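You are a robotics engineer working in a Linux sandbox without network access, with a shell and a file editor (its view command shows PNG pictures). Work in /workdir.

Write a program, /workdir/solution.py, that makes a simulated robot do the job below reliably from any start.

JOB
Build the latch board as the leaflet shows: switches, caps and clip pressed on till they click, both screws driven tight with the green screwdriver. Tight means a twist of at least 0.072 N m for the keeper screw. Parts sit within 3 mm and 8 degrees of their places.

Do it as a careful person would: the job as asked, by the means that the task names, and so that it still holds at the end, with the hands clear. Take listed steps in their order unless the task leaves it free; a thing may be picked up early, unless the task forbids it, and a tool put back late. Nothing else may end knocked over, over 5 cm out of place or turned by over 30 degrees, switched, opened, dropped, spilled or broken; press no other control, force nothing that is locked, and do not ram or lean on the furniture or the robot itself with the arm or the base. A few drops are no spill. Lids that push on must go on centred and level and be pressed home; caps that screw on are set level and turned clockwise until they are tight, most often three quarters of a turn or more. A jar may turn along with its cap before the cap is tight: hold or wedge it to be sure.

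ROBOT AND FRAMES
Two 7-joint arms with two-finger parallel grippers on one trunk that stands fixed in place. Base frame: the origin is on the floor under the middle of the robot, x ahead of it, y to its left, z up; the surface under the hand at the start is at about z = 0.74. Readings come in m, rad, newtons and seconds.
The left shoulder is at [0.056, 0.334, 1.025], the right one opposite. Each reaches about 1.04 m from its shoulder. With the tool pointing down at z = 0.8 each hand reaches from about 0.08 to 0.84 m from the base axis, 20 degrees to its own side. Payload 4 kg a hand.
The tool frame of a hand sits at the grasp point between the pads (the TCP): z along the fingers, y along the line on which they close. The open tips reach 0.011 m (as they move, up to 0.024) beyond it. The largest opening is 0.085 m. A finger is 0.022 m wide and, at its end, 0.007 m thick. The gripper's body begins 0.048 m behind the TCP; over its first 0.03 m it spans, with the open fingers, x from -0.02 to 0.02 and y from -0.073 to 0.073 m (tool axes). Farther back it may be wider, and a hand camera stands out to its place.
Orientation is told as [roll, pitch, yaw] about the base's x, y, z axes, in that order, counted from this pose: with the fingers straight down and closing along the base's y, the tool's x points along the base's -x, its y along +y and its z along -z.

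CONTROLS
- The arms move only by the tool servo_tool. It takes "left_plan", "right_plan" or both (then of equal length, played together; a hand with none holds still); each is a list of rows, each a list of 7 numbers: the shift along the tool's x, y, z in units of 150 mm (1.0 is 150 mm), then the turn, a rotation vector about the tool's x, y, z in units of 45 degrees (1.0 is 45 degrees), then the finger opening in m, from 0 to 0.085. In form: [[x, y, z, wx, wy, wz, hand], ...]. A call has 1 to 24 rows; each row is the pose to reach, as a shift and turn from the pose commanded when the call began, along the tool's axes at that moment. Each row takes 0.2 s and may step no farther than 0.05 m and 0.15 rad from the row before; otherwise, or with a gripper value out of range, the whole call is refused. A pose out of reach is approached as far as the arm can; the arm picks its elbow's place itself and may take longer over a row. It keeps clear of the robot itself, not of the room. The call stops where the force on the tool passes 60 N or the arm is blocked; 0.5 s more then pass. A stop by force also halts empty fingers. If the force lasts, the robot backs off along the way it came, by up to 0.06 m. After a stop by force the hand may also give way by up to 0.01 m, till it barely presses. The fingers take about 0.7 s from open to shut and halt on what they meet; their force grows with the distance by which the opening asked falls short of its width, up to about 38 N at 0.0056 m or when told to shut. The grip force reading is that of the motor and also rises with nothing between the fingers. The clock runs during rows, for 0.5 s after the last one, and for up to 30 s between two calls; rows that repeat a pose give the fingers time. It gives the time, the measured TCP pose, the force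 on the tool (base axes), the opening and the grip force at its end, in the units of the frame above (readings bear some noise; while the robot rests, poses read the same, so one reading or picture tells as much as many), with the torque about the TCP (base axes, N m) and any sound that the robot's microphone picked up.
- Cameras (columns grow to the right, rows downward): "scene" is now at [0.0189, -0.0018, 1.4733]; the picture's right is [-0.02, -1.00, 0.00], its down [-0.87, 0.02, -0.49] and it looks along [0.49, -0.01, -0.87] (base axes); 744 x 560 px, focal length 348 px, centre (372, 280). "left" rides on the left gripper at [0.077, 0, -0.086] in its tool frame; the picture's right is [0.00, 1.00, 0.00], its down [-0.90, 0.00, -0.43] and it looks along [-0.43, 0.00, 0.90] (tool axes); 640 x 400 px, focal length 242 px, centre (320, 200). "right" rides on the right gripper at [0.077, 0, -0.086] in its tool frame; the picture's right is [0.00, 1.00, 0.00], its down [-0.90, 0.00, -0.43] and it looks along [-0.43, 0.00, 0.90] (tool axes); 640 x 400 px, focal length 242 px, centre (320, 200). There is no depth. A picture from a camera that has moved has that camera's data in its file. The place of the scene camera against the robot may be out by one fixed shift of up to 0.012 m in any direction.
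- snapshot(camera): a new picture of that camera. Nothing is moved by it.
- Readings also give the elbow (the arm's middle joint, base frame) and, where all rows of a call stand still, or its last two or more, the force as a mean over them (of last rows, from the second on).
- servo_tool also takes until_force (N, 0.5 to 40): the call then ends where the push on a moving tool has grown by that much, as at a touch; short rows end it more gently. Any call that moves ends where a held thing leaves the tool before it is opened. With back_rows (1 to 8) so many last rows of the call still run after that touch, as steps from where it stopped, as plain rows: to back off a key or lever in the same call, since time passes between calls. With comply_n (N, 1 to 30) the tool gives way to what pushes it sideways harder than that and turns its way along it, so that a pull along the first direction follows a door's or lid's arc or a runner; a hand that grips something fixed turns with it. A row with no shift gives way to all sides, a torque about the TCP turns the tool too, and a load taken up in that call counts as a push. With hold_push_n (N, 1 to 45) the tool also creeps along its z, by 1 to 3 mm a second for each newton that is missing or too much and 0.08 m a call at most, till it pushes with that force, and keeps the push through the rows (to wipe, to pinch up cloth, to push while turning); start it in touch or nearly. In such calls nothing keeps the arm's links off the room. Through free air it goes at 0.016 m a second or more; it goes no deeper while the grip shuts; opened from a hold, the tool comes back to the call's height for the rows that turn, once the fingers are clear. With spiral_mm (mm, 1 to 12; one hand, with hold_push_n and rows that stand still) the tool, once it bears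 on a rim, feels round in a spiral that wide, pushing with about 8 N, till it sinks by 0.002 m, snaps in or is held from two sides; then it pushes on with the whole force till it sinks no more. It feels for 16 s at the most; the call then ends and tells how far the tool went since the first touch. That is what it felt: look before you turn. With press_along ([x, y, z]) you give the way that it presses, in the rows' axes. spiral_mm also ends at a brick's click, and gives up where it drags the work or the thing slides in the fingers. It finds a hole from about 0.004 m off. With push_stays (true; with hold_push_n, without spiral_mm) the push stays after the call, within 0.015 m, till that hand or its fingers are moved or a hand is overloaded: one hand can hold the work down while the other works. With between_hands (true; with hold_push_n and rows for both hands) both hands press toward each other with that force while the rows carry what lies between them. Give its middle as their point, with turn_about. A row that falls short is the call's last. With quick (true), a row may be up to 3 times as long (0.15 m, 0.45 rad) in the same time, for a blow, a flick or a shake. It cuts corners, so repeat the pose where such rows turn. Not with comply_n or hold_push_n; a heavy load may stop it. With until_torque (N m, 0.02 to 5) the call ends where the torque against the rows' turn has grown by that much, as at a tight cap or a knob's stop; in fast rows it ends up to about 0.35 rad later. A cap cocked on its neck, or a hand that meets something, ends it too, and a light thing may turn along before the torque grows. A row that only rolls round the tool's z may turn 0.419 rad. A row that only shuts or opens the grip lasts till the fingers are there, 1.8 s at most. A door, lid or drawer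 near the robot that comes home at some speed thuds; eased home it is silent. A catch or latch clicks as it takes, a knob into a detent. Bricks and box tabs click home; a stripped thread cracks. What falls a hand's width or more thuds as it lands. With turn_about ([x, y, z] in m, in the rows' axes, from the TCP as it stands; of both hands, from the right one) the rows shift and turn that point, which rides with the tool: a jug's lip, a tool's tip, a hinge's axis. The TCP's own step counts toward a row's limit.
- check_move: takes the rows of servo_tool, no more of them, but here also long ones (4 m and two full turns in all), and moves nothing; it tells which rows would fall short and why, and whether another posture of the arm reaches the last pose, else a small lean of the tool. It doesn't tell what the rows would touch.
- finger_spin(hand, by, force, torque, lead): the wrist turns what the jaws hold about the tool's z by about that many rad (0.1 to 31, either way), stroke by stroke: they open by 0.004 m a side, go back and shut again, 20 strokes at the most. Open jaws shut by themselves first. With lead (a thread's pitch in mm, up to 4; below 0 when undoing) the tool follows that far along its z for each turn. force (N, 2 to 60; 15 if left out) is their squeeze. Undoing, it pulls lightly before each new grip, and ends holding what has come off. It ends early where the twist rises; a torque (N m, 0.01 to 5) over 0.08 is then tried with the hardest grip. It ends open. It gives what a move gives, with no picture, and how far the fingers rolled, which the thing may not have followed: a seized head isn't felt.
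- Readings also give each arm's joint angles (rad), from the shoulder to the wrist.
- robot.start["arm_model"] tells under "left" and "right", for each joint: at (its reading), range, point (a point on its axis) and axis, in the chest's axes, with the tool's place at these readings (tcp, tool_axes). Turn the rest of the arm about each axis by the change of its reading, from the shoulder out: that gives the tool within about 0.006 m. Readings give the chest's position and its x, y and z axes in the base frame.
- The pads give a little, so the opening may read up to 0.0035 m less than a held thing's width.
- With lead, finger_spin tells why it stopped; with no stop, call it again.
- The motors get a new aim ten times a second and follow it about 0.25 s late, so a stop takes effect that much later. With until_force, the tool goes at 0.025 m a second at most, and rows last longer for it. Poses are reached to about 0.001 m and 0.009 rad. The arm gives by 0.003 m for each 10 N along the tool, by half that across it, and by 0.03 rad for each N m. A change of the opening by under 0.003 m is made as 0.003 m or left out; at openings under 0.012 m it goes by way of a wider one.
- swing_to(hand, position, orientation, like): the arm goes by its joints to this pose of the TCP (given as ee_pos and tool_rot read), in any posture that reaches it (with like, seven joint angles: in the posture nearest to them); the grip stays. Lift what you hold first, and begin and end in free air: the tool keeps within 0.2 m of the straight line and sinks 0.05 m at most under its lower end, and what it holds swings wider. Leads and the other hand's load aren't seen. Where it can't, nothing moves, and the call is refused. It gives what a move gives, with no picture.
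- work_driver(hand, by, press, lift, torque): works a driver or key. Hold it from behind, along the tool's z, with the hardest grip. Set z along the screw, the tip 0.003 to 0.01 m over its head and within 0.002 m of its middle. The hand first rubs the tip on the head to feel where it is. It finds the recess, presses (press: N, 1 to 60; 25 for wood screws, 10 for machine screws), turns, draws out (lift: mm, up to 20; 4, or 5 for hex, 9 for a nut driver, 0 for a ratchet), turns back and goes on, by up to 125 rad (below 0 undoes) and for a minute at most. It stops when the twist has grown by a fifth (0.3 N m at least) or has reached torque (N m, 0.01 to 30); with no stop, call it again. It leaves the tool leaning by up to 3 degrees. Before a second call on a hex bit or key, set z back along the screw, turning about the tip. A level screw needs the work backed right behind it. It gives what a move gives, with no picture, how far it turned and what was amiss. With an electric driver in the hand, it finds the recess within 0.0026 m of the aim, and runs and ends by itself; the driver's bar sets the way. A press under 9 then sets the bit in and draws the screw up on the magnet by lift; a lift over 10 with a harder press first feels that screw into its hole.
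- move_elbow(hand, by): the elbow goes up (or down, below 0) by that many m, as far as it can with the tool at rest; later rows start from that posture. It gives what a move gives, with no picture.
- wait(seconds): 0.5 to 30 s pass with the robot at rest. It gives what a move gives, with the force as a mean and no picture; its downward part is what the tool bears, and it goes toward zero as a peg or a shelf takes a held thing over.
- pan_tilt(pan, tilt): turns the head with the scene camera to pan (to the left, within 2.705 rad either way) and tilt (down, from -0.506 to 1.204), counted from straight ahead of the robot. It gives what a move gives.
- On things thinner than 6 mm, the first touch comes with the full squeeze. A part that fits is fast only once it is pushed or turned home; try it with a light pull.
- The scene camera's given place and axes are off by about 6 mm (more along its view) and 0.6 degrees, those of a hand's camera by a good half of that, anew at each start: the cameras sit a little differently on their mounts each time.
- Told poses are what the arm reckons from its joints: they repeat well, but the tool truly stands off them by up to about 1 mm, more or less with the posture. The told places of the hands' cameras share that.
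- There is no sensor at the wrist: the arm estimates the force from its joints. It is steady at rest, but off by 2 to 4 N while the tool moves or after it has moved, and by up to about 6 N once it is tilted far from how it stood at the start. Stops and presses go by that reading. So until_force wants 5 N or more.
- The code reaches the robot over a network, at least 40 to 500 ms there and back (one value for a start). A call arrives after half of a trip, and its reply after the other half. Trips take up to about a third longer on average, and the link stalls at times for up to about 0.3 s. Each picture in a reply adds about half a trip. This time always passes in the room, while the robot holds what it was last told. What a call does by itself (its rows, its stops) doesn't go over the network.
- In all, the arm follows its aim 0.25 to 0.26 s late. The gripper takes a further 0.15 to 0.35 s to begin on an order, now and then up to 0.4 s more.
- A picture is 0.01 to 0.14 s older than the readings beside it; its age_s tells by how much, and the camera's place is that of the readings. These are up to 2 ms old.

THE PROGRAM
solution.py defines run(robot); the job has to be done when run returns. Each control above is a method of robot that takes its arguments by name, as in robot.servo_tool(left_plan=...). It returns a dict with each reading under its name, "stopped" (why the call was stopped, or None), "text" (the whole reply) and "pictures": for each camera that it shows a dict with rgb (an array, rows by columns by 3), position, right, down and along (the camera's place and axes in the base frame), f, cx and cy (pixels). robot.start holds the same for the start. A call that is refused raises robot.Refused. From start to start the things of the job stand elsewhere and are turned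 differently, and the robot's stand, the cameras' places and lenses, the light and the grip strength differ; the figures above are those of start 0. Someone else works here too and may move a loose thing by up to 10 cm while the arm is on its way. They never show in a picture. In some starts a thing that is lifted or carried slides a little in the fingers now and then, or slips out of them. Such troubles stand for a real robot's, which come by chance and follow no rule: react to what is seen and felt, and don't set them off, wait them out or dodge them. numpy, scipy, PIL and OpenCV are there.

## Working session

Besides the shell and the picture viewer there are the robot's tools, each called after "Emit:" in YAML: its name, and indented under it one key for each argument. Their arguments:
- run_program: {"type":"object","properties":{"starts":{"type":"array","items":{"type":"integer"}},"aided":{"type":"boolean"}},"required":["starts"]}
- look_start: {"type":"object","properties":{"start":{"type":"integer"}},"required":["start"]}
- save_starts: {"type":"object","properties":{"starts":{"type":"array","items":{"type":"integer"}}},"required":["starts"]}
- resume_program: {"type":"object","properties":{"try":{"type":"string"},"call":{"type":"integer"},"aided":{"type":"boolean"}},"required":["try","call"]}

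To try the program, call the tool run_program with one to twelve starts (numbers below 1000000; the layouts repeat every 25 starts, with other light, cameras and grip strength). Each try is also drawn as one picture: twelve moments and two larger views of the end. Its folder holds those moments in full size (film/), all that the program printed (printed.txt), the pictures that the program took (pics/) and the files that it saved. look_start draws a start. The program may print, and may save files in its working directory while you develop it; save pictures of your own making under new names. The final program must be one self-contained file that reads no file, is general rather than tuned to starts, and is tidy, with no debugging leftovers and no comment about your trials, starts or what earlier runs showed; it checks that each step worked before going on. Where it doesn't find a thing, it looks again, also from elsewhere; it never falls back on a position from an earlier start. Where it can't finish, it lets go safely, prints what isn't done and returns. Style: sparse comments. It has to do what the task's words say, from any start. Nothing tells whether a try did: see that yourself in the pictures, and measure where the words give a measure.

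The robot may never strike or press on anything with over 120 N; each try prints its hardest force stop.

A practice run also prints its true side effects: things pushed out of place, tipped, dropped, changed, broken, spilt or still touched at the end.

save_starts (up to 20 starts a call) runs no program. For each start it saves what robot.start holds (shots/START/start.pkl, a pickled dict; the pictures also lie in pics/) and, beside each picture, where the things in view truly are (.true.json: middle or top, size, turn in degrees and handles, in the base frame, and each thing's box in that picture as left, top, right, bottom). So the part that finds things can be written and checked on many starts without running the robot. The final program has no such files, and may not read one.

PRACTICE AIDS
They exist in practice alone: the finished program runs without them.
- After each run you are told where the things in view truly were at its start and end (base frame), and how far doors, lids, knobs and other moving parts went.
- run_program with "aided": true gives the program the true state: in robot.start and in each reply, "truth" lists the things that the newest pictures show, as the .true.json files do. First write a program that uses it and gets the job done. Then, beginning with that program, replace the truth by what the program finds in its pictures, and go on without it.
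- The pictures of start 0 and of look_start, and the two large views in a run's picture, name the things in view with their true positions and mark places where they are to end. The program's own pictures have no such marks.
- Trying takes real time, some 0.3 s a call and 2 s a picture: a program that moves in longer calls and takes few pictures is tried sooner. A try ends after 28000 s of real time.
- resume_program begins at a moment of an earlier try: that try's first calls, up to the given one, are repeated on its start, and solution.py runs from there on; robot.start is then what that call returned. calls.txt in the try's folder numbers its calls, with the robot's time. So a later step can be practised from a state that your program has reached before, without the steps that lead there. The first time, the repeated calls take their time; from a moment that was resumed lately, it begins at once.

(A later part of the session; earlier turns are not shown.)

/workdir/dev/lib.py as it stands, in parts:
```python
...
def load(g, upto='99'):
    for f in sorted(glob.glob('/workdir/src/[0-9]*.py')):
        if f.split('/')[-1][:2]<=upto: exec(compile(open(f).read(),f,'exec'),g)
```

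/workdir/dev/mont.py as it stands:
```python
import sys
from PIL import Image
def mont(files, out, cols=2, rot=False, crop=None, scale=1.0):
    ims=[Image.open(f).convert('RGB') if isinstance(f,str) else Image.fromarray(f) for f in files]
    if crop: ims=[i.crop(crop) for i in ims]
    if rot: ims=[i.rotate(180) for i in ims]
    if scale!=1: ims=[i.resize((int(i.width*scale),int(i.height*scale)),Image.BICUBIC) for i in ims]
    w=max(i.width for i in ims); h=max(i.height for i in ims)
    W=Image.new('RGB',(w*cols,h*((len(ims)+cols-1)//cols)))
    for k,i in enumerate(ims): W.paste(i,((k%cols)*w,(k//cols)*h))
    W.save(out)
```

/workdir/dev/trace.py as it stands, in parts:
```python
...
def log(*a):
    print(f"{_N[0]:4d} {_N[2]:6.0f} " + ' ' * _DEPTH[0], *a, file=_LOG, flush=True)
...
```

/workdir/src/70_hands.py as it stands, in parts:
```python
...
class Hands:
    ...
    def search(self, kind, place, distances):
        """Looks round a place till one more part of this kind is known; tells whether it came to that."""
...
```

```bash
cd /workdir; sed -n 225,337p runs/036_start13/log.txt | cut -c1-230
```

```text
 288    665    = plan <T R w14/26 lean30 roll0 st0.3 ->0 g[-1.5  0.  24.5]>
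 290    669    = approach <clip r1 [536.2 -20.8] yaw85 s0.87>
 290    669    pick  <clip r1 [536.2 -20.8] yaw85 s0.87> <T R w14/26 lean30 roll0 st0.2 ->0 g[-1.5  0.  24.5]>
 292    674     . r 6 {'until_force': 6} [538.2  -6.8 767.6] F [0.3 1.9 1.8] Mz0.01 w26.4 stopped in row 6 (right hand): FORCE
 295    678    = measure_hold pic295 ok True d[0.4 0.2 0.2] r[ 0.   0.4 -0. ]
 295    678    lay_down  R [471.   0. 740.][  0.   0. 135.] 0
 297    685     . r 6 {'until_force': 6} [485.4 -14.1 761.7] F [ 1.2  1.8 -3.4] Mz0.25 w14.0 stopped in row 6 (right hand): FORCE
 300    690    = find (<clip r0 [471.   0.] yaw135 s0.87>)
 300    690    = plan <T R w14/26 lean0 roll0 st0.0 ->-1 g[ 0.   0.  16.3]>
 303    697    = approach <clip r0 [471.6  -0.2] yaw135 s0.83>
 303    697    pick  <clip r0 [471.6  -0.2] yaw135 s0.83> <T R w14/26 lean0 roll0 st0.0 ->-1 g[ 0.   0.  16.3]>
 305    702     . r 6 {'until_force': 6} [471.5   1.  765.2] F [ 0.6  0.2 -1. ] Mz-0.09 w26.0 stopped in row 6 (right hand): FORCE
 307    706   = take <T R w14/26 lean0 roll0 st0.0 ->-1 g[ 0.   0.  16.3]>
 307    706   insert  R <clip 72,0> [ 645.2 -152.8  751.4][  0.1  -0.  -90.2]
 309    711    = measure_hold pic309 ok True d[-0.5 -0.1 -0. ] r[ 0.   0.  -0.8]
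 309    711    = measure_board (pic309) found 0.698 d[ 0.1 -0.2 -0.2] r[-0. -0.  0.]
 311    714    . r 5 {'until_force': 6} [ 644.5 -153.1  777.6] F [ 0.4 -0.3 -0.6] Mz-0.03 w14.0 stopped in row 4 (right hand): FORCE
 312    717    . r 8 {'hold_push_n': 28} [ 645.  -152.9  777.2] F [-11.3  -4.3  27.3] Mz-0.01 w14.0 
 313    718   = insert False
 316    722    = measure_board (pic316) found 0.717 d[-0.3  0.5 -0.1] r[ 0. -0. -0.]
 316    722   = verify pic316 [ 0.1 -1.  -0.3] r[-0.2  0.1 -0.7]
 316    722   press  <clip 72,0>
 319    729     . r 6 {'until_force': 6} [ 645.4 -152.9  794.8] F [-0.1 -0.2 -0.1] Mz0.04 w0.0 stopped in row 6 (right hand): FORCE
 319    729    = touch 0.00142
 320    731    . r 8 {'hold_push_n': 30} [ 646.4 -152.8  792.5] F [-10.8  -4.3  29.8] Mz0.01 w0.0 
 321    734    . r 8 {'hold_push_n': 38} [ 647.8 -152.5  791.9] F [-12.1  -5.4  37.9] Mz-0.03 w0.0 
 322    736    . r 8 {'hold_push_n': 45} [ 649.7 -152.3  792.4] F [-12.8  -4.9  45.5] Mz-0.06 w0.0 
 324    738    = measure_board (pic324) found 0.725 d[-0.   0.3 -0.1] r[ 0. -0.  0.]
 324    738   = verify pic324 [-0.1 -0.9 -0.3] r[-0.1  0.2 -0.2]
 324    738  install  <spring 84,-30>
 324    738   take  spring ..
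 324    738    = find (<spring r0 [ 757. -337.] yaw-176 s0.96>)
 324    738    = plan <T R w10/22 lean5 roll0 st0.0 ->-1 g[-0.   0.  21.4]>
 326    743    = approach <spring r0 [ 753.5 -337.6] yaw-174 s0.87>
 326    743    pick  <spring r0 [ 753.5 -337.6] yaw-174 s0.87> <T R w10/22 lean5 roll0 st0.0 ->-1 g[-0.   0.  21.4]>
 328    748     . r 5 {'until_force': 6} [ 752.1 -337.8  766.5] F [-1.3 -0.6 -0.6] Mz0.08 w22.0 stopped in row 5 (right hand): FORCE
 330    751   = take <T R w10/22 lean5 roll0 st0.0 ->-1 g[-0.   0.  21.4]>
 330    751   insert  R <spring 84,-30> [ 615.  -164.2  759.4][  0.1  -0.  -90.1]
 332    755    = measure_board (pic332) found 0.675 d[ 0.3 -0.   0.7] r[ 0. -0. -0.]
 334    759    . r 4 {'until_force': 6} [ 615.3 -165.1  781. ] F [ 0.5 -0.1 -0.3] Mz0.00 w9.6 
 334    759   = insert False
 336    762   bed  <spring 84,-30>
 339    767     . r 6 {'until_force': 6} [ 617.9 -164.   788.3] F [-0.3  0.2 -0.4] Mz-0.15 w0.0 stopped in row 6 (right hand): FORCE
 339    767    = touch 0.00268
 340    771    . r 17 {'hold_push_n': 7} [ 619.1 -163.1  788.1] F [ 0.7 -0.8  7. ] Mz-0.18 w0.0 
 344    778     . r 6 {'until_force': 6} [ 616.3 -163.4  788.5] F [ 0.1 -0.2 -0.5] Mz0.04 w0.0 stopped in row 6 (right hand): FORCE
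 344    778    = touch 0.00288
 345    782    . r 17 {'hold_push_n': 7} [ 618.6 -162.7  788. ] F [ 0.  -0.6  6.9] Mz-0.08 w0.0 
 349    789     . r 6 {'until_force': 6} [ 616.6 -163.   788.3] F [ 1.  -0.1  0.1] Mz-0.03 w0.0 stopped in row 6 (right hand): FORCE
 349    789    = touch 0.00268
 350    793    . r 17 {'hold_push_n': 7} [ 618.6 -161.5  788. ] F [0.9 0.2 6.4] Mz-0.17 w0.0 
 354    800     . r 6 {'until_force': 6} [ 615.8 -163.6  788.6] F [ 0.2 -0.2 -0.7] Mz-0.18 w0.0 stopped in row 5 (right hand): FORCE
 354    800    = touch 0.00298
 355    801   = bed False
 355    801  !! install Trouble the spring was not on its seat
 355    801  recover  the spring was not on its seat
 355    801  install  <spring 84,-30>
 355    801   take  spring ..
 355    801    = find (<spring r0 [ 615.3 -164.2] yaw-90 s1.00>)
 355    801    = plan <T R w10/22 lean15 roll0 st0.0 ->-1 g[ 0.   0.  23.2]>
 357    804    = approach <spring r0 [ 618.2 -166.2] yaw-90 s0.88>
 357    804    pick  <spring r0 [ 618.2 -166.2] yaw-90 s0.88> <T R w10/22 lean15 roll0 st0.0 ->-1 g[ 0.   0.  23.2]>
 359    809     . r 5 {'until_force': 6} [ 617.6 -171.9  778. ] F [-0.2  0.  -1.9] Mz0.03 w22.0 
 361    813    !! pick Trouble the fingers did not close on the spring as they should
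 361    813   !! take Trouble the fingers did not close on the spring as they should
 361    813  !! install Trouble the fingers did not close on the spring as they should
 361    813  recover  the fingers did not close on the spring as they should
 362    814  install  <spring 84,-30>
 362    814   take  spring ..
 362    814    = find (<spring r0 [ 618.2 -166.2] yaw-90 s0.88>)
 362    814    = plan <T R w10/22 lean5 roll0 st0.0 ->-1 g[ 0.   0.  21.4]>
 365    822    = approach <spring r0 [ 615.4 -165.7] yaw-91 s0.88>
 365    822    pick  <spring r0 [ 615.4 -165.7] yaw-91 s0.88> <T R w10/22 lean5 roll0 st0.0 ->-1 g[ 0.   0.  21.4]>
 367    826     . r 5 {'until_force': 6} [ 614.8 -167.5  776.6] F [ 1.6  0.2 -1.4] Mz0.11 w22.0 
 369    830   = take <T R w10/22 lean5 roll0 st0.0 ->-1 g[ 0.   0.  21.4]>
 369    830   insert  R <spring 84,-30> [ 615.3 -164.2  760. ][  0.1  -0.  -90.2]
 371    832    = measure_board (pic371) found 0.644 d[-0.7 -0.4  0. ] r[-0. -0. -0.]
 372    833    . r 2  [ 615.3 -164.9  791.3] F [ 0.7  1.3 -1.7] Mz-0.02 w0.0 stopped in row 1 (right hand): the held thing left the tool
 372    833   !! insert Dropped the spring slipped out
 372    833  !! install Dropped the spring slipped out
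 372    833  recover  the spring slipped out
 372    833   retrieve  spring [ 615.3 -163.   740. ]
 372    833    search  spring [ 615.3 -163.   740. ] (0.26 0.2)
 372    833     inspect  [ 615.3 -163.   740. ] 0.26 ()
 374    836     = inspect pic374
 374    836     inspect  [ 615.3 -163.   740. ] 0.2 (pic374)
 376    841     = inspect pic376
 376    841    = search False
 376    841    fish  spring [ 615.3 -163.   740. ] ()
 376    841     inspect  [ 615.3 -163.   740. ] 0.22 () 0.5
 378    844     = inspect pic378
 378    844     inspect  [ 615.3 -163.   740. ] 0.22 (pic378) 0.5
 380    849     = inspect pic380
 380    849     inspect  [ 615.3 -163.   740. ] 0.22 (pic378 pic380) 0.5
 383    860     = inspect pic383
 383    860     inspect  [ 615.3 -163.   740. ] 0.22 (pic378 pic380 pic383) 0.5
 387    874     = inspect pic387
 387    874     = measure_board (pic378 pic380 pic383 pic387) found 0.521 d[ 0.5  0.5 -1.1] r[ 0.  -0.   0.1]
 387    874     = hull 42 mid [ 632.6 -154.5  754.7] size [ 4.3 13.   4.3] low 753.0
 387    874     inspect  [ 632.6 -154.5  754.7] 0.147 () 0.5
 389    877     = inspect pic389
 389    877     inspect  [ 632.6 -154.5  754.7] 0.147 (pic389) 0.5
 391    882     = inspect pic391
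 391    882     inspect  [ 632.6 -154.5  754.7] 0.147 (pic389 pic391) 0.5
 393    887     = inspect pic393
 393    887     inspect  [ 632.6 -154.5  754.7] 0.147 (pic389 pic391 pic393) 0.5
 395    892     = inspect pic395
 395    892     = measure_board (pic389 pic391 pic393 pic395) found 0.602 d[-0.2  0.2  0.4] r[ 0. -0.  0.]
 395    892     = hull 3156 mid [ 634.5 -159.4  760.9] size [20. 26. 25.] low 753.0
 395    892     = pose [ 633.  -159.1  756.9] tilt 7 
 395    892     = plan_pinch (R [ 634.  -173.1  780.3][ 124.2 -130.3   -0. ] 0.0219)
 398    910     . r 14 {'until_force': 6} [ 634.1 -173.1  780.4] F [ 1.2  0.1 -1.8] Mz-0.06 w22.0 
 400    915    !! fish Trouble the fingers missed the spring
```

```bash
cd /workdir; for d in runs/0[23]*; do if [ -f $d/log.txt ]; then awk -v d=$(basename $d) '/ bed  /{f=1;s=""} f&&/= touch/{s=s" "$NF} /= bed/{print d, s, $NF; f=0}' $d/log.txt; fi; done
```

```text
024_start1  0.00226 -0.00114 True
024_start4  0.00297 0.00267 -0.00123 True
024_start7  0.00287 -0.00113 True
029_start50  0.00298 0.00298 -0.00112 True
029_start52  -0.00109 True
029_start53  -0.000962 True
029_start55  0.00334 -0.000555 True
029_start56  -0.000975 True
029_start58  -0.000367 True
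029_start60  -0.00138 True
029_start61  -0.00111 True
034_start50  0.00282 -0.00118 True
034_start53  -0.000642 True
034_start59  -0.00146 True
034_start60  -0.00135 True
034_start61  -0.00106 True
036_start13  0.00268 0.00288 0.00268 0.00298 False
036_start13  -0.000392 True
036_start14  -0.00053 True
036_start15  -0.00084 True
036_start16  0.00343 -0.000666 True
036_start17  -0.00131 True
```

```bash
cd /workdir; for d in runs/029* runs/034* runs/036*; do echo "== $d snaps $(grep -c 'heard: snap' $d/log.txt)"; awk '/insert  . <clip/{f=1} f&&/install  <spring/{f=0} f&&/insert  |until_force|hold_push|touch|verify/{print}' $d/log.txt | cut -c1-200 | sed 's/stopped in row [0-9]* ([a-z]* hand)://'; done 2>/dev/null | head -120
```

```text
== runs/029_start50 snaps 7
 276    482   insert  L <clip 72,0> [643.8  -0.8 750.4][  0.1  -0.1 -89.9]
 280    490    . l 5 {'until_force': 6} [643.5  -1.4 776.2] F [-2.2  0.6  4.6] Mz0.13 w14.0 
 281    492    . l 8 {'hold_push_n': 28} [643.5  -1.7 775.9] F [-12.4   6.6  28.3] Mz0.17 w14.0 
 285    496   = verify pic285 [-0.8 -0.3 -0.1] r[-0.   0.1 -0.1]
 288    501     . l 6 {'until_force': 6} [643.9  -1.6 793.9] F [ 0.2 -0.4  0.2] Mz-0.09 w0.0  FORCE
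 288    501    = touch 0.00137
 289    503    . l 8 {'hold_push_n': 30} [644.1  -2.1 792. ] F [-11.6   5.4  30.5] Mz-0.06 w0.0 heard: snap
 291    504   = verify pic291 [-0.2 -0.1 -0.4] r[ 0.   0.7 -0.4]
== runs/029_start52 snaps 8
 250    413   insert  L <clip 72,0> [643.5  -1.5 750.4][  0.1  -0.1 -90.1]
 254    418    . l 5 {'until_force': 6} [644.2  -1.8 779.9] F [-1.2 -1.   0.4] Mz0.10 w14.0  FORCE
 255    427    . l 3 {'hold_push_n': 10, 'spiral_mm': 3} [641.9  -2.1 776.3] F [-1.4 -0.8  4.8] Mz0.02 w14.0 the left tool went since the first touch: [-0.0022, -0.0003, 0.0001] | stopped in row 3 (le
 256    429    . l 8 {'hold_push_n': 28} [643.1  -2.4 775.1] F [-9.6  3.3 28.4] Mz0.07 w14.0 heard: snap
 260    433   = verify pic260 [-0.4 -0.1 -0.4] r[-0.   0.6 -0.3]
== runs/029_start53 snaps 8
 313    589   insert  L <clip 72,0> [643.8  -2.1 750.7][  0.1  -0.1 -90. ]
 317    594    . l 5 {'until_force': 6} [644.7  -1.3 780.9] F [-0.2 -0.4  2. ] Mz0.13 w13.9  FORCE
 318    606    . l 3 {'hold_push_n': 10, 'spiral_mm': 3} [644.9  -1.9 777. ] F [0.4 1.6 3. ] Mz0.08 w13.9 the left tool went since the first touch: [0.0004, -0.0003, -0.0039] | stopped in row 3 (left 
 319    608    . l 8 {'hold_push_n': 28} [644.8  -2.4 776.7] F [-10.3   7.8  28.1] Mz0.13 w13.9 
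 323    613   = verify pic323 [-0.9 -0.2 -0.3] r[ 0.   0.2 -0.4]
 326    617     . l 6 {'until_force': 6} [644.2  -2.5 793.8] F [0.5 0.3 3.1] Mz0.15 w0.0  FORCE
 326    617    = touch 0.000913
 327    620    . l 8 {'hold_push_n': 30} [644.1  -2.9 792. ] F [-11.7   5.3  29.7] Mz0.19 w0.0 heard: snap
 329    621   = verify pic329 [-0.3 -0.1 -0.5] r[0.1 0.7 0.2]
== runs/029_start55 snaps 8
 270    536   insert  R <clip 72,0> [643.7 -51.2 750.1][ 0.1  0.1 89.9]
 274    542    . r 5 {'until_force': 6} [643.5 -51.3 776.4] F [ 1.3  0.1 -0.3] Mz-0.03 w14.0  FORCE
 275    544    . r 8 {'hold_push_n': 28} [644.  -51.1 776. ] F [-11.2  -5.6  28.3] Mz-0.07 w14.0 
 279    549   = verify pic279 [-1.   0.  -0.4] r[ 0.   0.3 -0.1]
 282    555     . r 5 {'until_force': 6} [644.2 -50.2 793.3] F [-1.4 -0.1  5.2] Mz-0.12 w0.0 
 282    555    = touch 0.00101
 283    557    . r 8 {'hold_push_n': 30} [644.2 -50.1 791.5] F [-12.2  -5.2  30. ] Mz-0.10 w0.0 heard: snap
 285    559   = verify pic285 [ 0.  -0.1 -0.4] r[0.1 0.4 0.2]
== runs/029_start56 snaps 8
 241    468   insert  R <clip 72,0> [ 643.7 -102.7  750.3][  0.   -0.1 -90. ]
 245    475    . r 5 {'until_force': 6} [ 644.  -102.4  779.5] F [-1.8  0.9 -0.1] Mz0.27 w14.0  FORCE
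 246    485    . r 3 {'hold_push_n': 10, 'spiral_mm': 3} [ 644.7 -101.3  776.1] F [-0.3  1.1  1.4] Mz0.01 w14.0 the right tool went since the first touch: [0.0006, 0.001, -0.0036] | stopped in row 3 (
 247    488    . r 8 {'hold_push_n': 28} [ 644.3 -101.   774.7] F [-10.7  -3.1  28.1] Mz0.13 w14.0 heard: snap
 251    492   = verify pic251 [-0.5 -0.1 -0.4] r[-0.1  0.   0.1]
== runs/029_start58 snaps 8
 252    442   insert  R <clip 72,0> [643.4 -99.9 751.7][ 0.   0.1 89.7]
 256    447    . r 5 {'until_force': 6} [ 642.6 -101.4  776.2] F [-0.7 -1.1  2.3] Mz0.07 w14.0  FORCE
 257    449    . r 8 {'hold_push_n': 28} [ 643.  -101.3  775.8] F [-11.2  -5.1  27.6] Mz0.13 w14.0 
 261    454   = verify pic261 [-0.9 -0.1 -0.4] r[ 0.1  0.2 -0.7]
 264    458     . r 6 {'until_force': 6} [ 643.4 -101.9  793.6] F [0.8 0.6 1.8] Mz0.20 w0.0  FORCE
 264    458    = touch 0.00141
 265    460    . r 8 {'hold_push_n': 30} [ 643.6 -101.3  791.8] F [-9.9 -4.4 30.8] Mz0.21 w0.0 heard: snap
 267    461   = verify pic267 [-0.5 -0.2 -0.3] r[-0.   0.3  0.3]
== runs/029_start59 snaps 0
== runs/029_start60 snaps 8
 275    445   insert  R <clip 72,0> [ 642.9 -102.6  751. ][ 0.1  0.  89.8]
 279    450    . r 5 {'until_force': 6} [ 642.8 -101.5  774.7] F [0.7 0.2 1.7] Mz0.11 w14.0  FORCE
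 280    452    . r 8 {'hold_push_n': 28} [ 643.5 -101.4  773.4] F [-8.  -3.5 27.4] Mz0.03 w14.0 heard: snap
 284    456   = verify pic284 [-0.4 -0.1 -0.7] r[ 0.1  1.2 -0.1]
== runs/029_start61 snaps 8
 295    525   insert  R <clip 72,0> [ 643.5 -202.   750.1][ 0.1  0.1 90.2]
 299    531    . r 5 {'until_force': 6} [ 643.4 -201.6  775.4] F [-0.7  0.8  2.6] Mz0.02 w14.0  FORCE
 300    533    . r 8 {'hold_push_n': 28} [ 644.1 -201.7  774.2] F [-9.4 -0.8 28.1] Mz0.05 w14.0 heard: snap
 304    537   = verify pic304 [-0.6 -0.1 -0.8] r[-0.1  1.3  0. ]
== runs/034_start50 snaps 8
 255    429   insert  L <clip 72,0> [643.6  -2.  750.4][  0.1  -0.1 -89.8]
 259    437    . l 5 {'until_force': 6} [643.4  -1.7 776.1] F [-0.7 -0.3  2.6] Mz0.06 w14.0 
 260    439    . l 8 {'hold_push_n': 28} [643.4  -2.1 774.9] F [-11.7   5.3  27.4] Mz0.06 w14.0 heard: snap
 264    443   = verify pic264 [-0.4 -0.2 -0.4] r[ 0.   0.3 -0.3]
== runs/034_start53 snaps 8
 290    513   insert  L <clip 72,0> [644.   -1.7 750.6][  0.1  -0.1 -90.1]
 294    518    . l 5 {'until_force': 6} [643.9  -2.1 776.7] F [-2.7  2.   5.6] Mz0.22 w13.9 
 295    520    . l 8 {'hold_push_n': 28} [644.   -1.9 775.4] F [-11.8   7.   27.4] Mz0.24 w13.9 heard: snap
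 299    525   = verify pic299 [-0.4 -0.2 -0.3] r[ 0.1  1.  -0.1]
== runs/034_start59 snaps 8
 278    542   insert  R <clip 72,0> [ 643.4 -101.9  750.1][  0.1  -0.1 -90. ]
 282    548    . r 5 {'until_force': 6} [ 643.8 -101.8  775.5] F [-2.8 -0.6  5.2] Mz-0.09 w14.0 
 283    550    . r 8 {'hold_push_n': 28} [ 643.5 -101.5  774.4] F [-12.7  -5.3  27.7] Mz-0.08 w14.0 heard: snap
 287    555   = verify pic287 [-0.4 -0.1 -0.8] r[-0.   0.3 -0.5]
== runs/034_start60 snaps 8
 323    563   insert  R <clip 72,0> [ 644.2 -103.1  750.8][  0.   -0.1 -89.9]
 327    570    . r 5 {'until_force': 6} [ 644.2 -102.1  778.8] F [ 1.2 -0.2  0.7] Mz0.15 w14.0  FORCE
 328    581    . r 3 {'hold_push_n': 10, 'spiral_mm': 3} [ 644.4 -101.1  775.2] F [ 1.3 -0.4  1.3] Mz0.09 w14.0 the right tool went since the first touch: [0.0003, 0.001, -0.0037] | stopped in row 3 (
 329    583    . r 8 {'hold_push_n': 28} [ 644.3 -101.   773.5] F [-11.2  -5.4  27.6] Mz0.05 w14.0 heard: snap
 333    587   = verify pic333 [ 0.1 -0.5 -0.3] r[ 0.8  0.2 -0.3]
== runs/034_start61 snaps 8
 286    522   insert  R <clip 72,0> [ 643.5 -202.3  749.9][ 0.1  0.1 90.1]
 290    528    . r 5 {'until_force': 6} [ 643.2 -202.2  776.2] F [1.2 0.7 2. ] Mz0.09 w14.0  FORCE
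 291    530    . r 8 {'hold_push_n': 28} [ 643.7 -202.2  774.8] F [-10.1  -1.   28.9] Mz0.09 w14.0 heard: snap
 295    534   = verify pic295 [-0.6 -0.1 -0.7] r[ 0.1  0.8 -0.4]
== runs/036_start12 snaps 3
== runs/036_start13 snaps 7
 307    706   insert  R <clip 72,0> [ 645.2 -152.8  751.4][  0.1  -0.  -90.2]
 311    714    . r 5 {'until_force': 6} [ 644.5 -153.1  777.6] F [ 0.4 -0.3 -0.6] Mz-0.03 w14.0  FORCE
 312    717    . r 8 {'hold_push_n': 28} [ 645.  -152.9  777.2] F [-11.3  -4.3  27.3] Mz-0.01 w14.0 
 316    722   = verify pic316 [ 0.1 -1.  -0.3] r[-0.2  0.1 -0.7]
 319    729     . r 6 {'until_force': 6} [ 645.4 -152.9  794.8] F [-0.1 -0.2 -0.1] Mz0.04 w0.0  FORCE
 319    729    = touch 0.00142
 320    731    . r 8 {'hold_push_n': 30} [ 646.4 -152.8  792.5] F [-10.8  -4.3  29.8] Mz0.01 w0.0 
 321    734    . r 8 {'hold_push_n': 38} [ 647.8 -152.5  791.9] F [-12.1  -5.4  37.9] Mz-0.03 w0.0 
 322    736    . r 8 {'hold_push_n': 45} [ 649.7 -152.3  792.4] F [-12.8  -4.9  45.5] Mz-0.06 w0.0 
 324    738   = verify pic324 [-0.1 -0.9 -0.3] r[-0.1  0.2 -0.2]
== runs/036_start14 snaps 8
 269    459   insert  R <clip 72,0> [ 693.9 -152.   750. ][  0.1  -0.1 -90. ]
 273    465    . r 5 {'until_force': 6} [ 693.9 -151.7  776.3] F [ 1.6  1.7 -0.3] Mz0.13 w14.1  FORCE
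 274    467    . r 8 {'hold_push_n': 28} [ 693.9 -151.5  775.8] F [-11.1  -2.1  27.6] Mz0.09 w14.1 
 278    471   = verify pic278 [-0.8 -0.1 -0.4] r[ 0.2 -1.7  0.2]
 281    476     . r 6 {'until_force': 6} [ 693.3 -152.3  793.5] F [0.9 1.7 0.1] Mz0.07 w0.0  FORCE
 281    476    = touch 0.00131
 282    478    . r 8 {'hold_push_n': 30} [ 693.6 -151.8  791.7] F [-10.8  -2.2  29.9] Mz-0.01 w0.0 heard: snap
 284    479   = verify pic284 [-0.5  0.2 -0.2] r[ 0.3  0.1 -1.1]
== runs/036_start15 snaps 8
 240    421   insert  R <clip 72,0> [ 643.6 -151.4  749.6][ 0.   0.1 90.1]
 244    427    . r 6 {'until_force': 6} [ 643.7 -151.1  780.3] F [0.1 0.8 0.8] Mz0.07 w14.1  FORCE
 245    439    . r 3 {'hold_push_n': 10, 'spiral_mm': 3} [ 643.5 -150.2  776.5] F [-2.2 -0.7  1.9] Mz0.04 w14.1 the right tool went since the first touch: [-0.0003, 0.0006, -0.0039] | stopped in row 3
 246    441    . r 8 {'hold_push_n': 28} [ 643.4 -150.3  775.1] F [-12.8  -2.4  27.2] Mz0.04 w14.1 heard: snap
 250    445   = verify pic250 [-0.4 -0.2 -0.1] r[ 0.3 -0.1  0.1]
== runs/036_start16 snaps 8
 239    536   insert  R <clip 72,0> [ 644.  -102.4  749.8][ 0.1  0.1 90.1]
 243    543    . r 5 {'until_force': 6} [ 644.5 -101.7  779.7] F [-2.9 -0.7  2.1] Mz0.01 w14.0  FORCE
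 244    555    . r 3 {'hold_push_n': 10, 'spiral_mm': 3} [ 642.6 -102.2  775.9] F [-1.1 -1.1  2. ] Mz-0.08 w14.0 the right tool went since the first touch: [-0.0025, -0.0005, -0.004] | stopped in row 
 245    557    . r 8 {'hold_push_n': 28} [ 643.8 -101.7  774.4] F [-8.5 -4.1 27.2] Mz-0.09 w14.0 heard: snap
 249    562   = verify pic249 [-0.6 -0.2 -0.8] r[ 0.1  0.3 -0.4]
== runs/036_start17 snaps 8
```

```bash
cd /workdir; ls runs/036_start13/film; cat dev/vw.py; cat dev/lib.py; cat /tmp/h7.py; grep -n "heard" runs/029_start50/log.txt | cut -c1-60,150-330
```

```text
00_0s.png
01_48s.png
02_144s.png
03_231s.png
04_408s.png
05_625s.png
06_954s.png
07_1189s.png
08_1469s.png
09_1816s.png
10_2487s.png
11_2829s.png
import sys,pickle; sys.path.insert(0,'/workdir/dev')
import numpy as np, cv2, glob
from mont import mont
def views(run):
    d=glob.glob(f'/workdir/runs/{run}*')[0]
    return {v['n']:v for v in pickle.load(open(d+'/views.pkl','rb'))}
def rgb(v): return cv2.imdecode(v['jpg'],1)
def view(g,v,classify=True):
    pic=dict(rgb=rgb(v),f=v['f'],cx=v['centre'][0]+.5,cy=v['centre'][1]+.5,right=[1,0,0],down=[0,1,0],along=[0,0,1],position=[0,0,0])
    w=g['View'](pic,v['cam'])
    for s in g['gripper'](v['w']).solids[4:]: w.paint(s,v['T'],w.blind)
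    w.blind=cv2.dilate(w.blind,np.ones((3,3),np.uint8)); w.opening=v['w']; w.tool=v['T']
    return g['classify'](w,v['mat']) if classify else w
if __name__=='__main__':
    # vw.py out cols crop scale run:n ...
    ims=[]
    for a in sys.argv[5:]:
        r,ns=a.split(':'); V=views(r)
        for n in ns.split(','):
            n=int(n); k=max(m for m in V if m<=n); ims.append(rgb(V[k]))
    crop=eval(sys.argv[3])
    mont(ims,sys.argv[1],int(sys.argv[2]),crop=crop,scale=float(sys.argv[4]))
import glob, sys, pickle
sys.path.insert(0,'/workdir/dev')
from mont import mont
def load(g, upto='99'):
    for f in sorted(glob.glob('/workdir/src/[0-9]*.py')):
        if f.split('/')[-1][:2]<=upto: exec(compile(open(f).read(),f,'exec'),g)
import sys; sys.path.insert(0,'dev')
from lib import *; load(globals())
from vw import *
ims=[]
run=sys.argv[1]; V=views(run)
for n in map(int,sys.argv[2].split(',')):
    v=V[max(k for k in V if k<=n)]; w=view(globals(),v,False); Pv=v['board']@at(*eval(sys.argv[3]))
    R=int(sys.argv[4]) if len(sys.argv)>4 else 66
    S=400/(2*R);c=w.pixels(Pv[:3,3]); im=cv2.getRectSubPix(rgb(v),(2*R,2*R),tuple(map(float,c)))
    im=cv2.resize(im,None,fx=S,fy=S,interpolation=cv2.INTER_CUBIC); cv2.putText(im,str(v['n']),(2,14),0,0.5,(255,0,0),1); ims.append(im)
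mont(ims,'/tmp/a.png',4)
25:  70    110    . l 8 {'hold_push_n': 38} [673.7 137.7 785
47:  89    138    . l 8 {'hold_push_n': 30} [673.8  69.7 784
69: 108    165    . l 8 {'hold_push_n': 30} [674.6  11.  784
152: 184    307    . l 3 {'hold_push_n': 10, 'spiral_mm': 3}ouch: [-0.0018, 0.0016, -0.0011] | heard: snap | stopped in row 3 (left hand): it sank and bears again, or is held from two sides
169: 199    333    . r 8 {'hold_push_n': 28} [643.8  47.2 78
186: 218    365    . l 8 {'hold_push_n': 28} [613.6 115.  78
259: 289    503    . l 8 {'hold_push_n': 30} [644.1  -2.1 79
```

View /workdir/runs/036_start13/film.png

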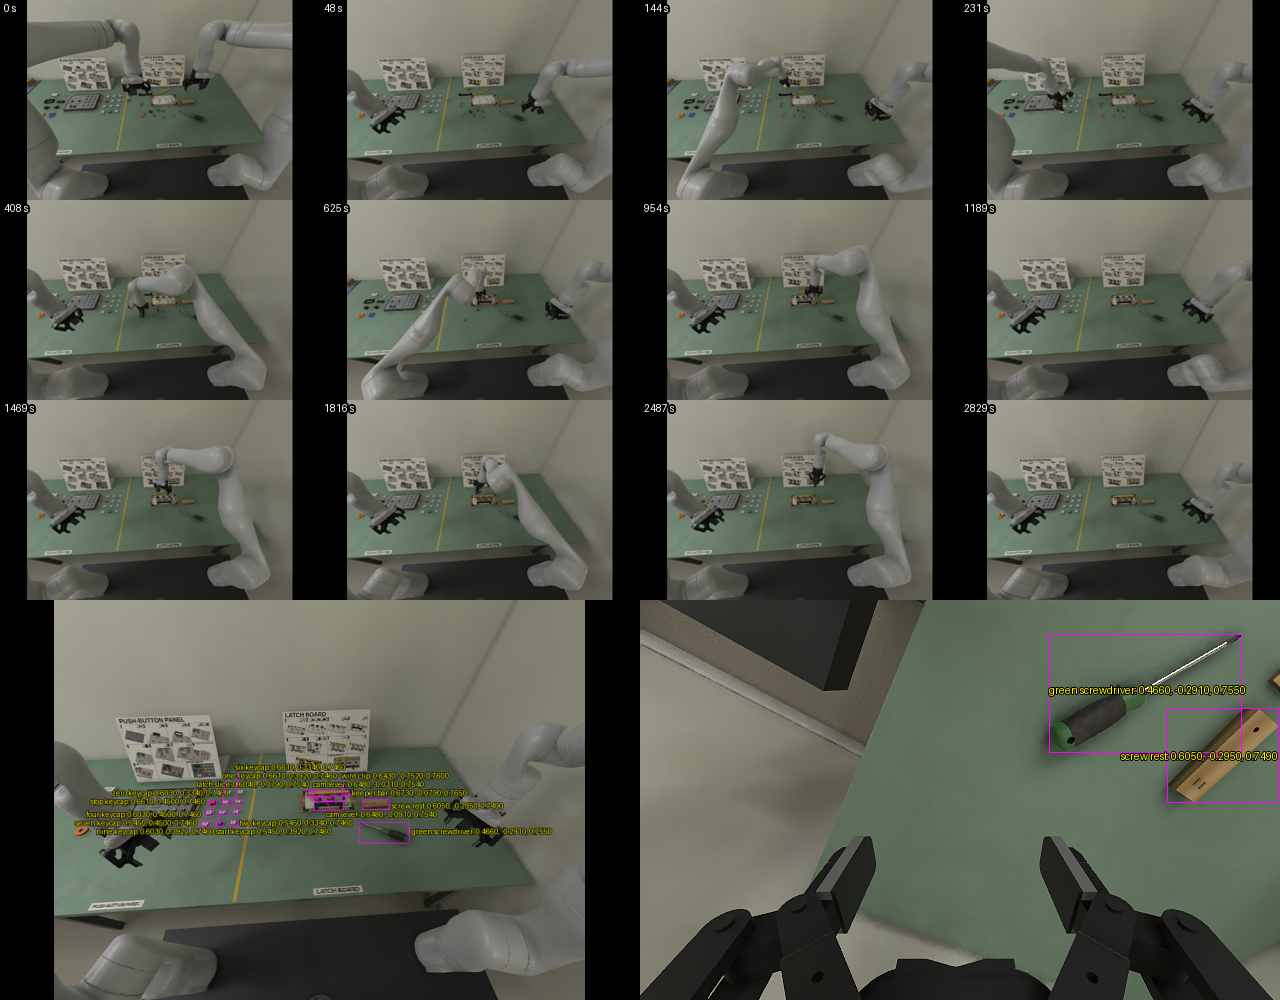

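```bash
cd /workdir; cat > /tmp/p1.py <<'E'
import glob,re,pickle,numpy as np
from scipy.spatial.transform import Rotation
rows=[]
for d in sorted(glob.glob('runs/029*')+glob.glob('runs/034*')+glob.glob('runs/036*')):
    try: J=dict(pickle.load(open(d+'/joints.pkl','rb')))
    except Exception: continue
    cur=None;ph=None
    for l in open(d+'/log.txt'):
        m=re.search(r'install  <(.*?) (-?\d+),(-?\d+)>',l)
        if m and '!!' not in l: cur=m.group(1)+' '+m.group(2)
        if re.search(r' insert  ',l): ph='hand'
        if re.search(r' press  ',l): ph='tips'
        m=re.search(r"^\s*(\d+).*\. ([lr]) 8 \{'hold_push_n': (\d+)\} \[(.*?)\] F \[(.*?)\]",l)
        if m:
            n=int(m.group(1));h='left' if m.group(2)=='l' else 'right'
            p=np.array(m.group(4).split(),float);F=np.array(m.group(5).split(),float)
            sh=np.array([56,334 if h=='left' else -334]);u=p[:2]-sh;r=np.linalg.norm(u);u/=r
            R=Rotation.from_euler('xyz',J[n][h+'_tool_rot']).as_matrix()@np.diag([-1,1,-1.])
            z=R[:,2]; v=np.array([-u[1],u[0]])
            rows.append((d[5:],cur,ph,int(m.group(3)),h[0],round(r),round(np.degrees(z[:2]@u)),round(np.degrees(z[:2]@v)),round(F[:2]@u/F[2],2),round(F[:2]@v/F[2],2),'snap' in l))
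for r in sorted(rows,key=lambda r:(r[1].split()[-2],r[2],r[0])): print(*r)
E
python /tmp/p1.py
```

```text
029_start50 cap 24 hand 28 r 701 15 -5 -0.45 -0.0 True
029_start50 cap -45 hand 28 l 599 0 0 -0.29 -0.03 True
029_start50 cap 35 hand 28 l 640 0 -1 -0.41 -0.12 False
029_start52 cap -36 hand 28 l 629 -3 9 -0.46 -0.03 True
029_start52 cap 24 hand 28 l 654 9 -14 -0.41 -0.01 True
029_start52 cap -45 hand 28 l 599 1 -1 -0.36 -0.13 True
029_start52 cap 35 hand 28 l 633 0 0 -0.34 -0.12 True
029_start53 cap -36 hand 28 l 630 2 0 -0.33 0.04 True
029_start53 cap 24 hand 28 l 655 0 -1 -0.42 0.05 True
029_start53 cap -45 hand 28 l 600 0 0 -0.33 0.01 True
029_start53 cap 35 hand 28 l 633 2 0 -0.34 0.05 True
029_start55 cap -36 hand 28 l 650 0 0 -0.43 -0.06 True
029_start55 cap 24 hand 28 l 678 0 0 -0.44 -0.03 True
029_start55 cap -45 hand 28 l 619 0 0 -0.35 -0.07 True
029_start55 cap 35 hand 28 r 643 0 0 -0.43 0.02 True
029_start56 cap -36 hand 28 l 673 1 -1 -0.32 0.03 True
029_start56 cap 24 hand 28 l 704 5 -1 -0.44 0.01 True
029_start56 cap -45 hand 28 r 658 0 0 -0.37 0.12 True
029_start56 cap 35 hand 28 l 688 6 -8 -0.46 0.04 True
029_start58 cap -36 hand 28 r 679 8 13 -0.49 -0.11 True
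029_start58 cap 24 hand 28 r 651 0 0 -0.39 0.01 True
029_start58 cap -45 hand 28 l 642 0 0 -0.43 0.01 True
029_start58 cap 35 hand 28 r 619 1 0 -0.37 0.02 True
029_start60 cap -36 hand 28 l 674 1 0 -0.31 -0.02 False
029_start60 cap 24 hand 28 l 702 8 0 -0.37 0.01 True
029_start60 cap -45 hand 28 l 642 -5 9 -0.37 -0.09 True
029_start60 cap 35 hand 28 l 687 0 0 -0.47 -0.04 False
029_start61 cap -36 hand 28 r 635 0 -1 -0.42 0.03 True
029_start61 cap 24 hand 28 r 615 0 0 -0.35 -0.0 False
029_start61 cap -45 hand 28 l 696 5 -1 -0.45 0.02 True
029_start61 cap 35 hand 28 r 582 2 -1 -0.25 -0.02 True
034_start50 cap 24 hand 28 r 702 14 -4 -0.42 0.01 True
034_start50 cap 35 hand 28 l 633 1 0 -0.43 0.02 True
034_start53 cap -36 hand 28 l 631 1 0 -0.27 -0.08 True
034_start53 cap 24 hand 28 l 654 0 0 -0.45 0.02 True
034_start59 cap -36 hand 28 l 674 1 0 -0.3 -0.02 True
034_start59 cap 24 hand 28 l 706 6 -9 -0.41 -0.06 True
034_start59 cap -45 hand 28 r 658 0 0 -0.5 0.08 True
034_start59 cap 35 hand 28 r 618 2 0 -0.42 -0.01 True
034_start60 cap -36 hand 28 l 674 1 0 -0.35 -0.03 False
034_start60 cap 24 hand 28 l 703 7 -1 -0.42 -0.0 True
034_start60 cap -45 hand 28 l 644 7 -13 -0.42 -0.07 True
034_start60 cap 35 hand 28 l 685 2 0 -0.36 -0.04 True
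034_start61 cap -36 hand 28 r 635 0 0 -0.31 -0.04 True
034_start61 cap 24 hand 28 r 614 2 0 -0.3 0.09 True
034_start61 cap -45 hand 28 l 695 5 -1 -0.44 0.03 True
034_start61 cap 35 hand 28 r 583 0 0 -0.3 0.08 True
036_start13 cap -36 hand 28 r 656 2 0 -0.33 0.03 True
036_start13 cap 24 hand 28 r 632 0 0 -0.44 0.03 True
036_start13 cap -45 hand 28 l 669 0 0 -0.41 -0.0 True
036_start13 cap 35 hand 28 r 600 0 0 -0.43 -0.04 True
036_start14 cap -36 hand 28 r 700 8 -23 -0.37 0.1 True
036_start14 cap 24 hand 28 r 678 0 -1 -0.49 -0.05 True
036_start14 cap -45 hand 28 l 713 7 -7 -0.54 0.04 True
036_start14 cap 35 hand 28 l 754 19 -15 -0.63 0.05 True
036_start15 cap -36 hand 28 l 699 8 -8 -0.45 0.07 True
036_start15 cap 24 hand 28 r 632 0 0 -0.39 0.05 True
036_start15 cap -45 hand 28 l 668 0 0 -0.33 0.04 True
036_start15 cap 35 hand 28 l 718 8 6 -0.41 0.0 True
036_start16 cap -36 hand 28 l 674 0 0 -0.45 0.03 True
036_start16 cap 24 hand 28 r 651 0 0 -0.4 0.02 True
036_start16 cap -45 hand 28 l 642 2 0 -0.33 0.02 True
036_start16 cap 35 hand 28 l 686 0 0 -0.49 0.12 True
036_start17 cap -36 hand 28 l 649 8 -18 -0.43 0.01 True
036_start17 cap 24 hand 28 r 674 0 0 -0.44 0.01 True
036_start17 cap -45 hand 28 l 619 0 0 -0.47 0.02 True
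036_start17 cap 35 hand 28 l 659 6 -9 -0.51 0.08 True
029_start50 cap 35 tips 30 l 633 0 -1 -0.43 -0.02 False
029_start50 cap 35 tips 38 l 633 0 -1 -0.4 0.01 False
029_start50 cap 35 tips 45 l 633 1 0 -0.41 0.0 False
029_start60 cap -36 tips 30 l 673 1 0 -0.46 -0.09 True
029_start60 cap 35 tips 30 l 688 1 0 -0.36 -0.01 True
029_start61 cap 24 tips 30 r 615 1 0 -0.31 0.06 True
034_start60 cap -36 tips 30 l 674 1 0 -0.35 -0.01 True
029_start50 clip 72 hand 28 l 677 0 0 -0.5 -0.01 False
029_start52 clip 72 hand 28 l 677 2 1 -0.35 -0.07 True
029_start53 clip 72 hand 28 l 678 0 0 -0.46 0.06 False
029_start55 clip 72 hand 28 r 653 0 0 -0.44 -0.01 False
029_start56 clip 72 hand 28 r 633 -1 0 -0.39 0.04 True
029_start58 clip 72 hand 28 r 631 0 0 -0.45 -0.02 False
029_start60 clip 72 hand 28 r 632 0 0 -0.32 -0.01 True
029_start61 clip 72 hand 28 r 603 0 0 -0.33 0.05 True
034_start50 clip 72 hand 28 l 677 0 0 -0.47 -0.04 True
034_start53 clip 72 hand 28 l 677 1 0 -0.5 0.01 True
034_start59 clip 72 hand 28 r 632 0 0 -0.5 -0.01 True
034_start60 clip 72 hand 28 r 633 -1 0 -0.45 -0.03 True
034_start61 clip 72 hand 28 r 602 0 0 -0.35 0.04 True
036_start13 clip 72 hand 28 r 616 0 0 -0.44 -0.03 False
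036_start14 clip 72 hand 28 r 663 0 0 -0.41 0.04 False
036_start15 clip 72 hand 28 r 615 -1 0 -0.48 0.06 True
036_start16 clip 72 hand 28 r 632 2 -1 -0.35 -0.03 True
036_start17 clip 72 hand 28 r 651 1 0 -0.27 -0.01 True
029_start50 clip 72 tips 30 l 677 0 0 -0.42 -0.03 True
029_start53 clip 72 tips 30 l 678 0 0 -0.43 -0.04 True
029_start55 clip 72 tips 30 r 653 0 0 -0.44 0.02 True
029_start58 clip 72 tips 30 r 632 0 0 -0.35 -0.01 True
036_start13 clip 72 tips 30 r 618 1 0 -0.39 -0.03 False
036_start13 clip 72 tips 38 r 619 1 0 -0.35 -0.04 False
036_start13 clip 72 tips 45 r 621 1 0 -0.3 -0.02 False
036_start14 clip 72 tips 30 r 663 0 0 -0.37 0.03 True
029_start50 black switch -58 tips 30 l 648 -1 4 -0.49 -0.0 False
029_start50 black switch -58 tips 38 l 648 -1 4 -0.49 0.01 True
029_start50 red switch 0 tips 30 l 672 0 0 -0.42 -0.02 True
029_start50 grey switch 58 tips 30 l 698 0 0 -0.4 0.02 True
029_start52 black switch -58 tips 30 l 652 0 0 -0.4 -0.06 False
029_start52 black switch -58 tips 38 l 652 0 0 -0.41 -0.01 True
029_start52 red switch 0 tips 30 l 673 0 0 -0.29 -0.05 True
029_start52 grey switch 58 tips 30 l 702 2 -4 -0.45 -0.04 True
029_start53 black switch -58 tips 30 l 652 0 0 -0.44 0.02 True
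029_start53 red switch 0 tips 30 l 673 0 0 -0.42 0.03 False
029_start53 red switch 0 tips 38 l 673 0 0 -0.45 0.01 True
029_start53 grey switch 58 tips 30 l 700 8 -13 -0.32 -0.01 True
029_start55 black switch -58 tips 30 l 669 0 0 -0.47 0.02 False
029_start55 black switch -58 tips 38 l 669 0 0 -0.47 -0.0 True
029_start55 red switch 0 tips 30 l 699 3 -4 -0.33 -0.02 True
029_start55 grey switch 58 tips 30 r 687 1 0 -0.35 0.04 True
029_start56 black switch -58 tips 30 l 693 3 -5 -0.49 -0.01 True
029_start56 red switch 0 tips 30 l 720 9 -13 -0.4 0.04 True
029_start56 grey switch 58 tips 30 r 667 0 -1 -0.52 0.01 False
029_start56 grey switch 58 tips 38 r 667 0 -1 -0.5 0.01 True
029_start58 black switch -58 tips 30 l 690 0 0 -0.49 0.0 True
029_start58 red switch 0 tips 30 l 722 5 -8 -0.36 0.01 True
029_start58 grey switch 58 tips 30 r 663 11 27 -0.5 -0.11 True
029_start60 black switch -58 tips 30 l 689 -4 9 -0.39 -0.02 True
029_start60 red switch 0 tips 30 l 721 5 -8 -0.48 -0.03 True
029_start60 grey switch 58 tips 30 r 666 0 0 -0.44 0.0 True
029_start61 black switch -58 tips 30 r 667 -2 -4 -0.48 0.02 False
029_start61 black switch -58 tips 38 r 667 -1 -4 -0.48 0.01 True
029_start61 red switch 0 tips 30 r 651 0 0 -0.38 0.01 False
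029_start61 red switch 0 tips 38 r 651 0 -1 -0.39 0.01 False
029_start61 red switch 0 tips 45 r 651 0 -1 -0.38 0.01 True
029_start61 grey switch 58 tips 30 r 633 -3 -14 -0.42 -0.0 True
034_start50 black switch -58 tips 30 l 649 -1 4 -0.37 0.0 False
034_start50 black switch -58 tips 38 l 649 -1 4 -0.42 0.03 True
034_start50 red switch 0 tips 30 l 671 1 0 -0.43 -0.0 True
034_start50 grey switch 58 tips 30 l 698 1 0 -0.36 -0.01 True
034_start53 black switch -58 tips 30 l 652 1 0 -0.33 0.04 True
034_start53 red switch 0 tips 30 l 672 1 -1 -0.43 0.01 False
034_start53 red switch 0 tips 38 l 672 1 -1 -0.43 -0.0 True
034_start53 grey switch 58 tips 30 l 700 7 -12 -0.33 0.03 True
034_start59 black switch -58 tips 30 l 695 3 -5 -0.38 -0.04 True
034_start59 red switch 0 tips 30 l 719 8 -12 -0.5 -0.01 True
034_start59 grey switch 58 tips 30 r 664 10 23 -0.48 -0.08 True
034_start60 black switch -58 tips 30 l 690 0 0 -0.38 -0.04 False
034_start60 black switch -58 tips 38 l 690 0 0 -0.43 -0.06 True
034_start60 red switch 0 tips 30 l 721 6 -9 -0.34 -0.03 True
034_start60 grey switch 58 tips 30 r 666 0 0 -0.29 -0.03 True
034_start61 black switch -58 tips 30 r 668 -1 -2 -0.4 -0.01 True
034_start61 red switch 0 tips 30 r 653 0 0 -0.27 0.02 False
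034_start61 red switch 0 tips 38 r 653 0 0 -0.32 0.02 True
034_start61 grey switch 58 tips 30 r 634 -3 -14 -0.44 0.05 True
036_start12 black switch -58 tips 30 l 755 14 -25 -0.61 0.0 True
036_start12 red switch 0 tips 30 r 717 4 10 -0.39 -0.01 True
036_start12 grey switch 58 tips 30 r 701 2 4 -0.36 -0.02 True
036_start13 black switch -58 tips 30 r 694 0 0 -0.51 0.01 True
036_start13 red switch 0 tips 30 r 669 1 0 -0.44 0.0 True
036_start13 grey switch 58 tips 30 l 778 13 -15 -0.42 -0.04 True
036_start14 black switch -58 tips 30 r 739 10 18 -0.46 0.02 True
036_start14 red switch 0 tips 30 r 717 4 8 -0.45 0.07 True
036_start14 grey switch 58 tips 30 r 697 0 -1 -0.43 -0.01 True
036_start15 black switch -58 tips 30 l 716 5 -8 -0.44 0.01 True
036_start15 red switch 0 tips 30 l 744 11 -16 -0.43 -0.02 False
036_start15 red switch 0 tips 38 l 744 11 -16 -0.48 0.03 True
036_start15 grey switch 58 tips 30 r 649 1 0 -0.32 0.03 False
036_start15 grey switch 58 tips 38 r 649 1 0 -0.46 -0.01 True
036_start16 black switch -58 tips 30 l 695 2 -4 -0.34 0.02 True
036_start16 red switch 0 tips 30 r 688 0 0 -0.52 0.02 True
036_start16 grey switch 58 tips 30 l 750 12 -16 -0.49 0.06 False
036_start16 grey switch 58 tips 38 l 753 12 -16 -0.37 0.08 True
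036_start17 black switch -58 tips 30 l 664 -1 4 -0.5 0.01 True
036_start17 red switch 0 tips 30 l 697 2 -4 -0.52 0.02 True
036_start17 grey switch 58 tips 30 r 685 0 -1 -0.47 0.01 False
036_start17 grey switch 58 tips 38 r 685 0 -1 -0.45 0.03 False
036_start17 grey switch 58 tips 45 r 685 0 -1 -0.49 -0.0 True
```

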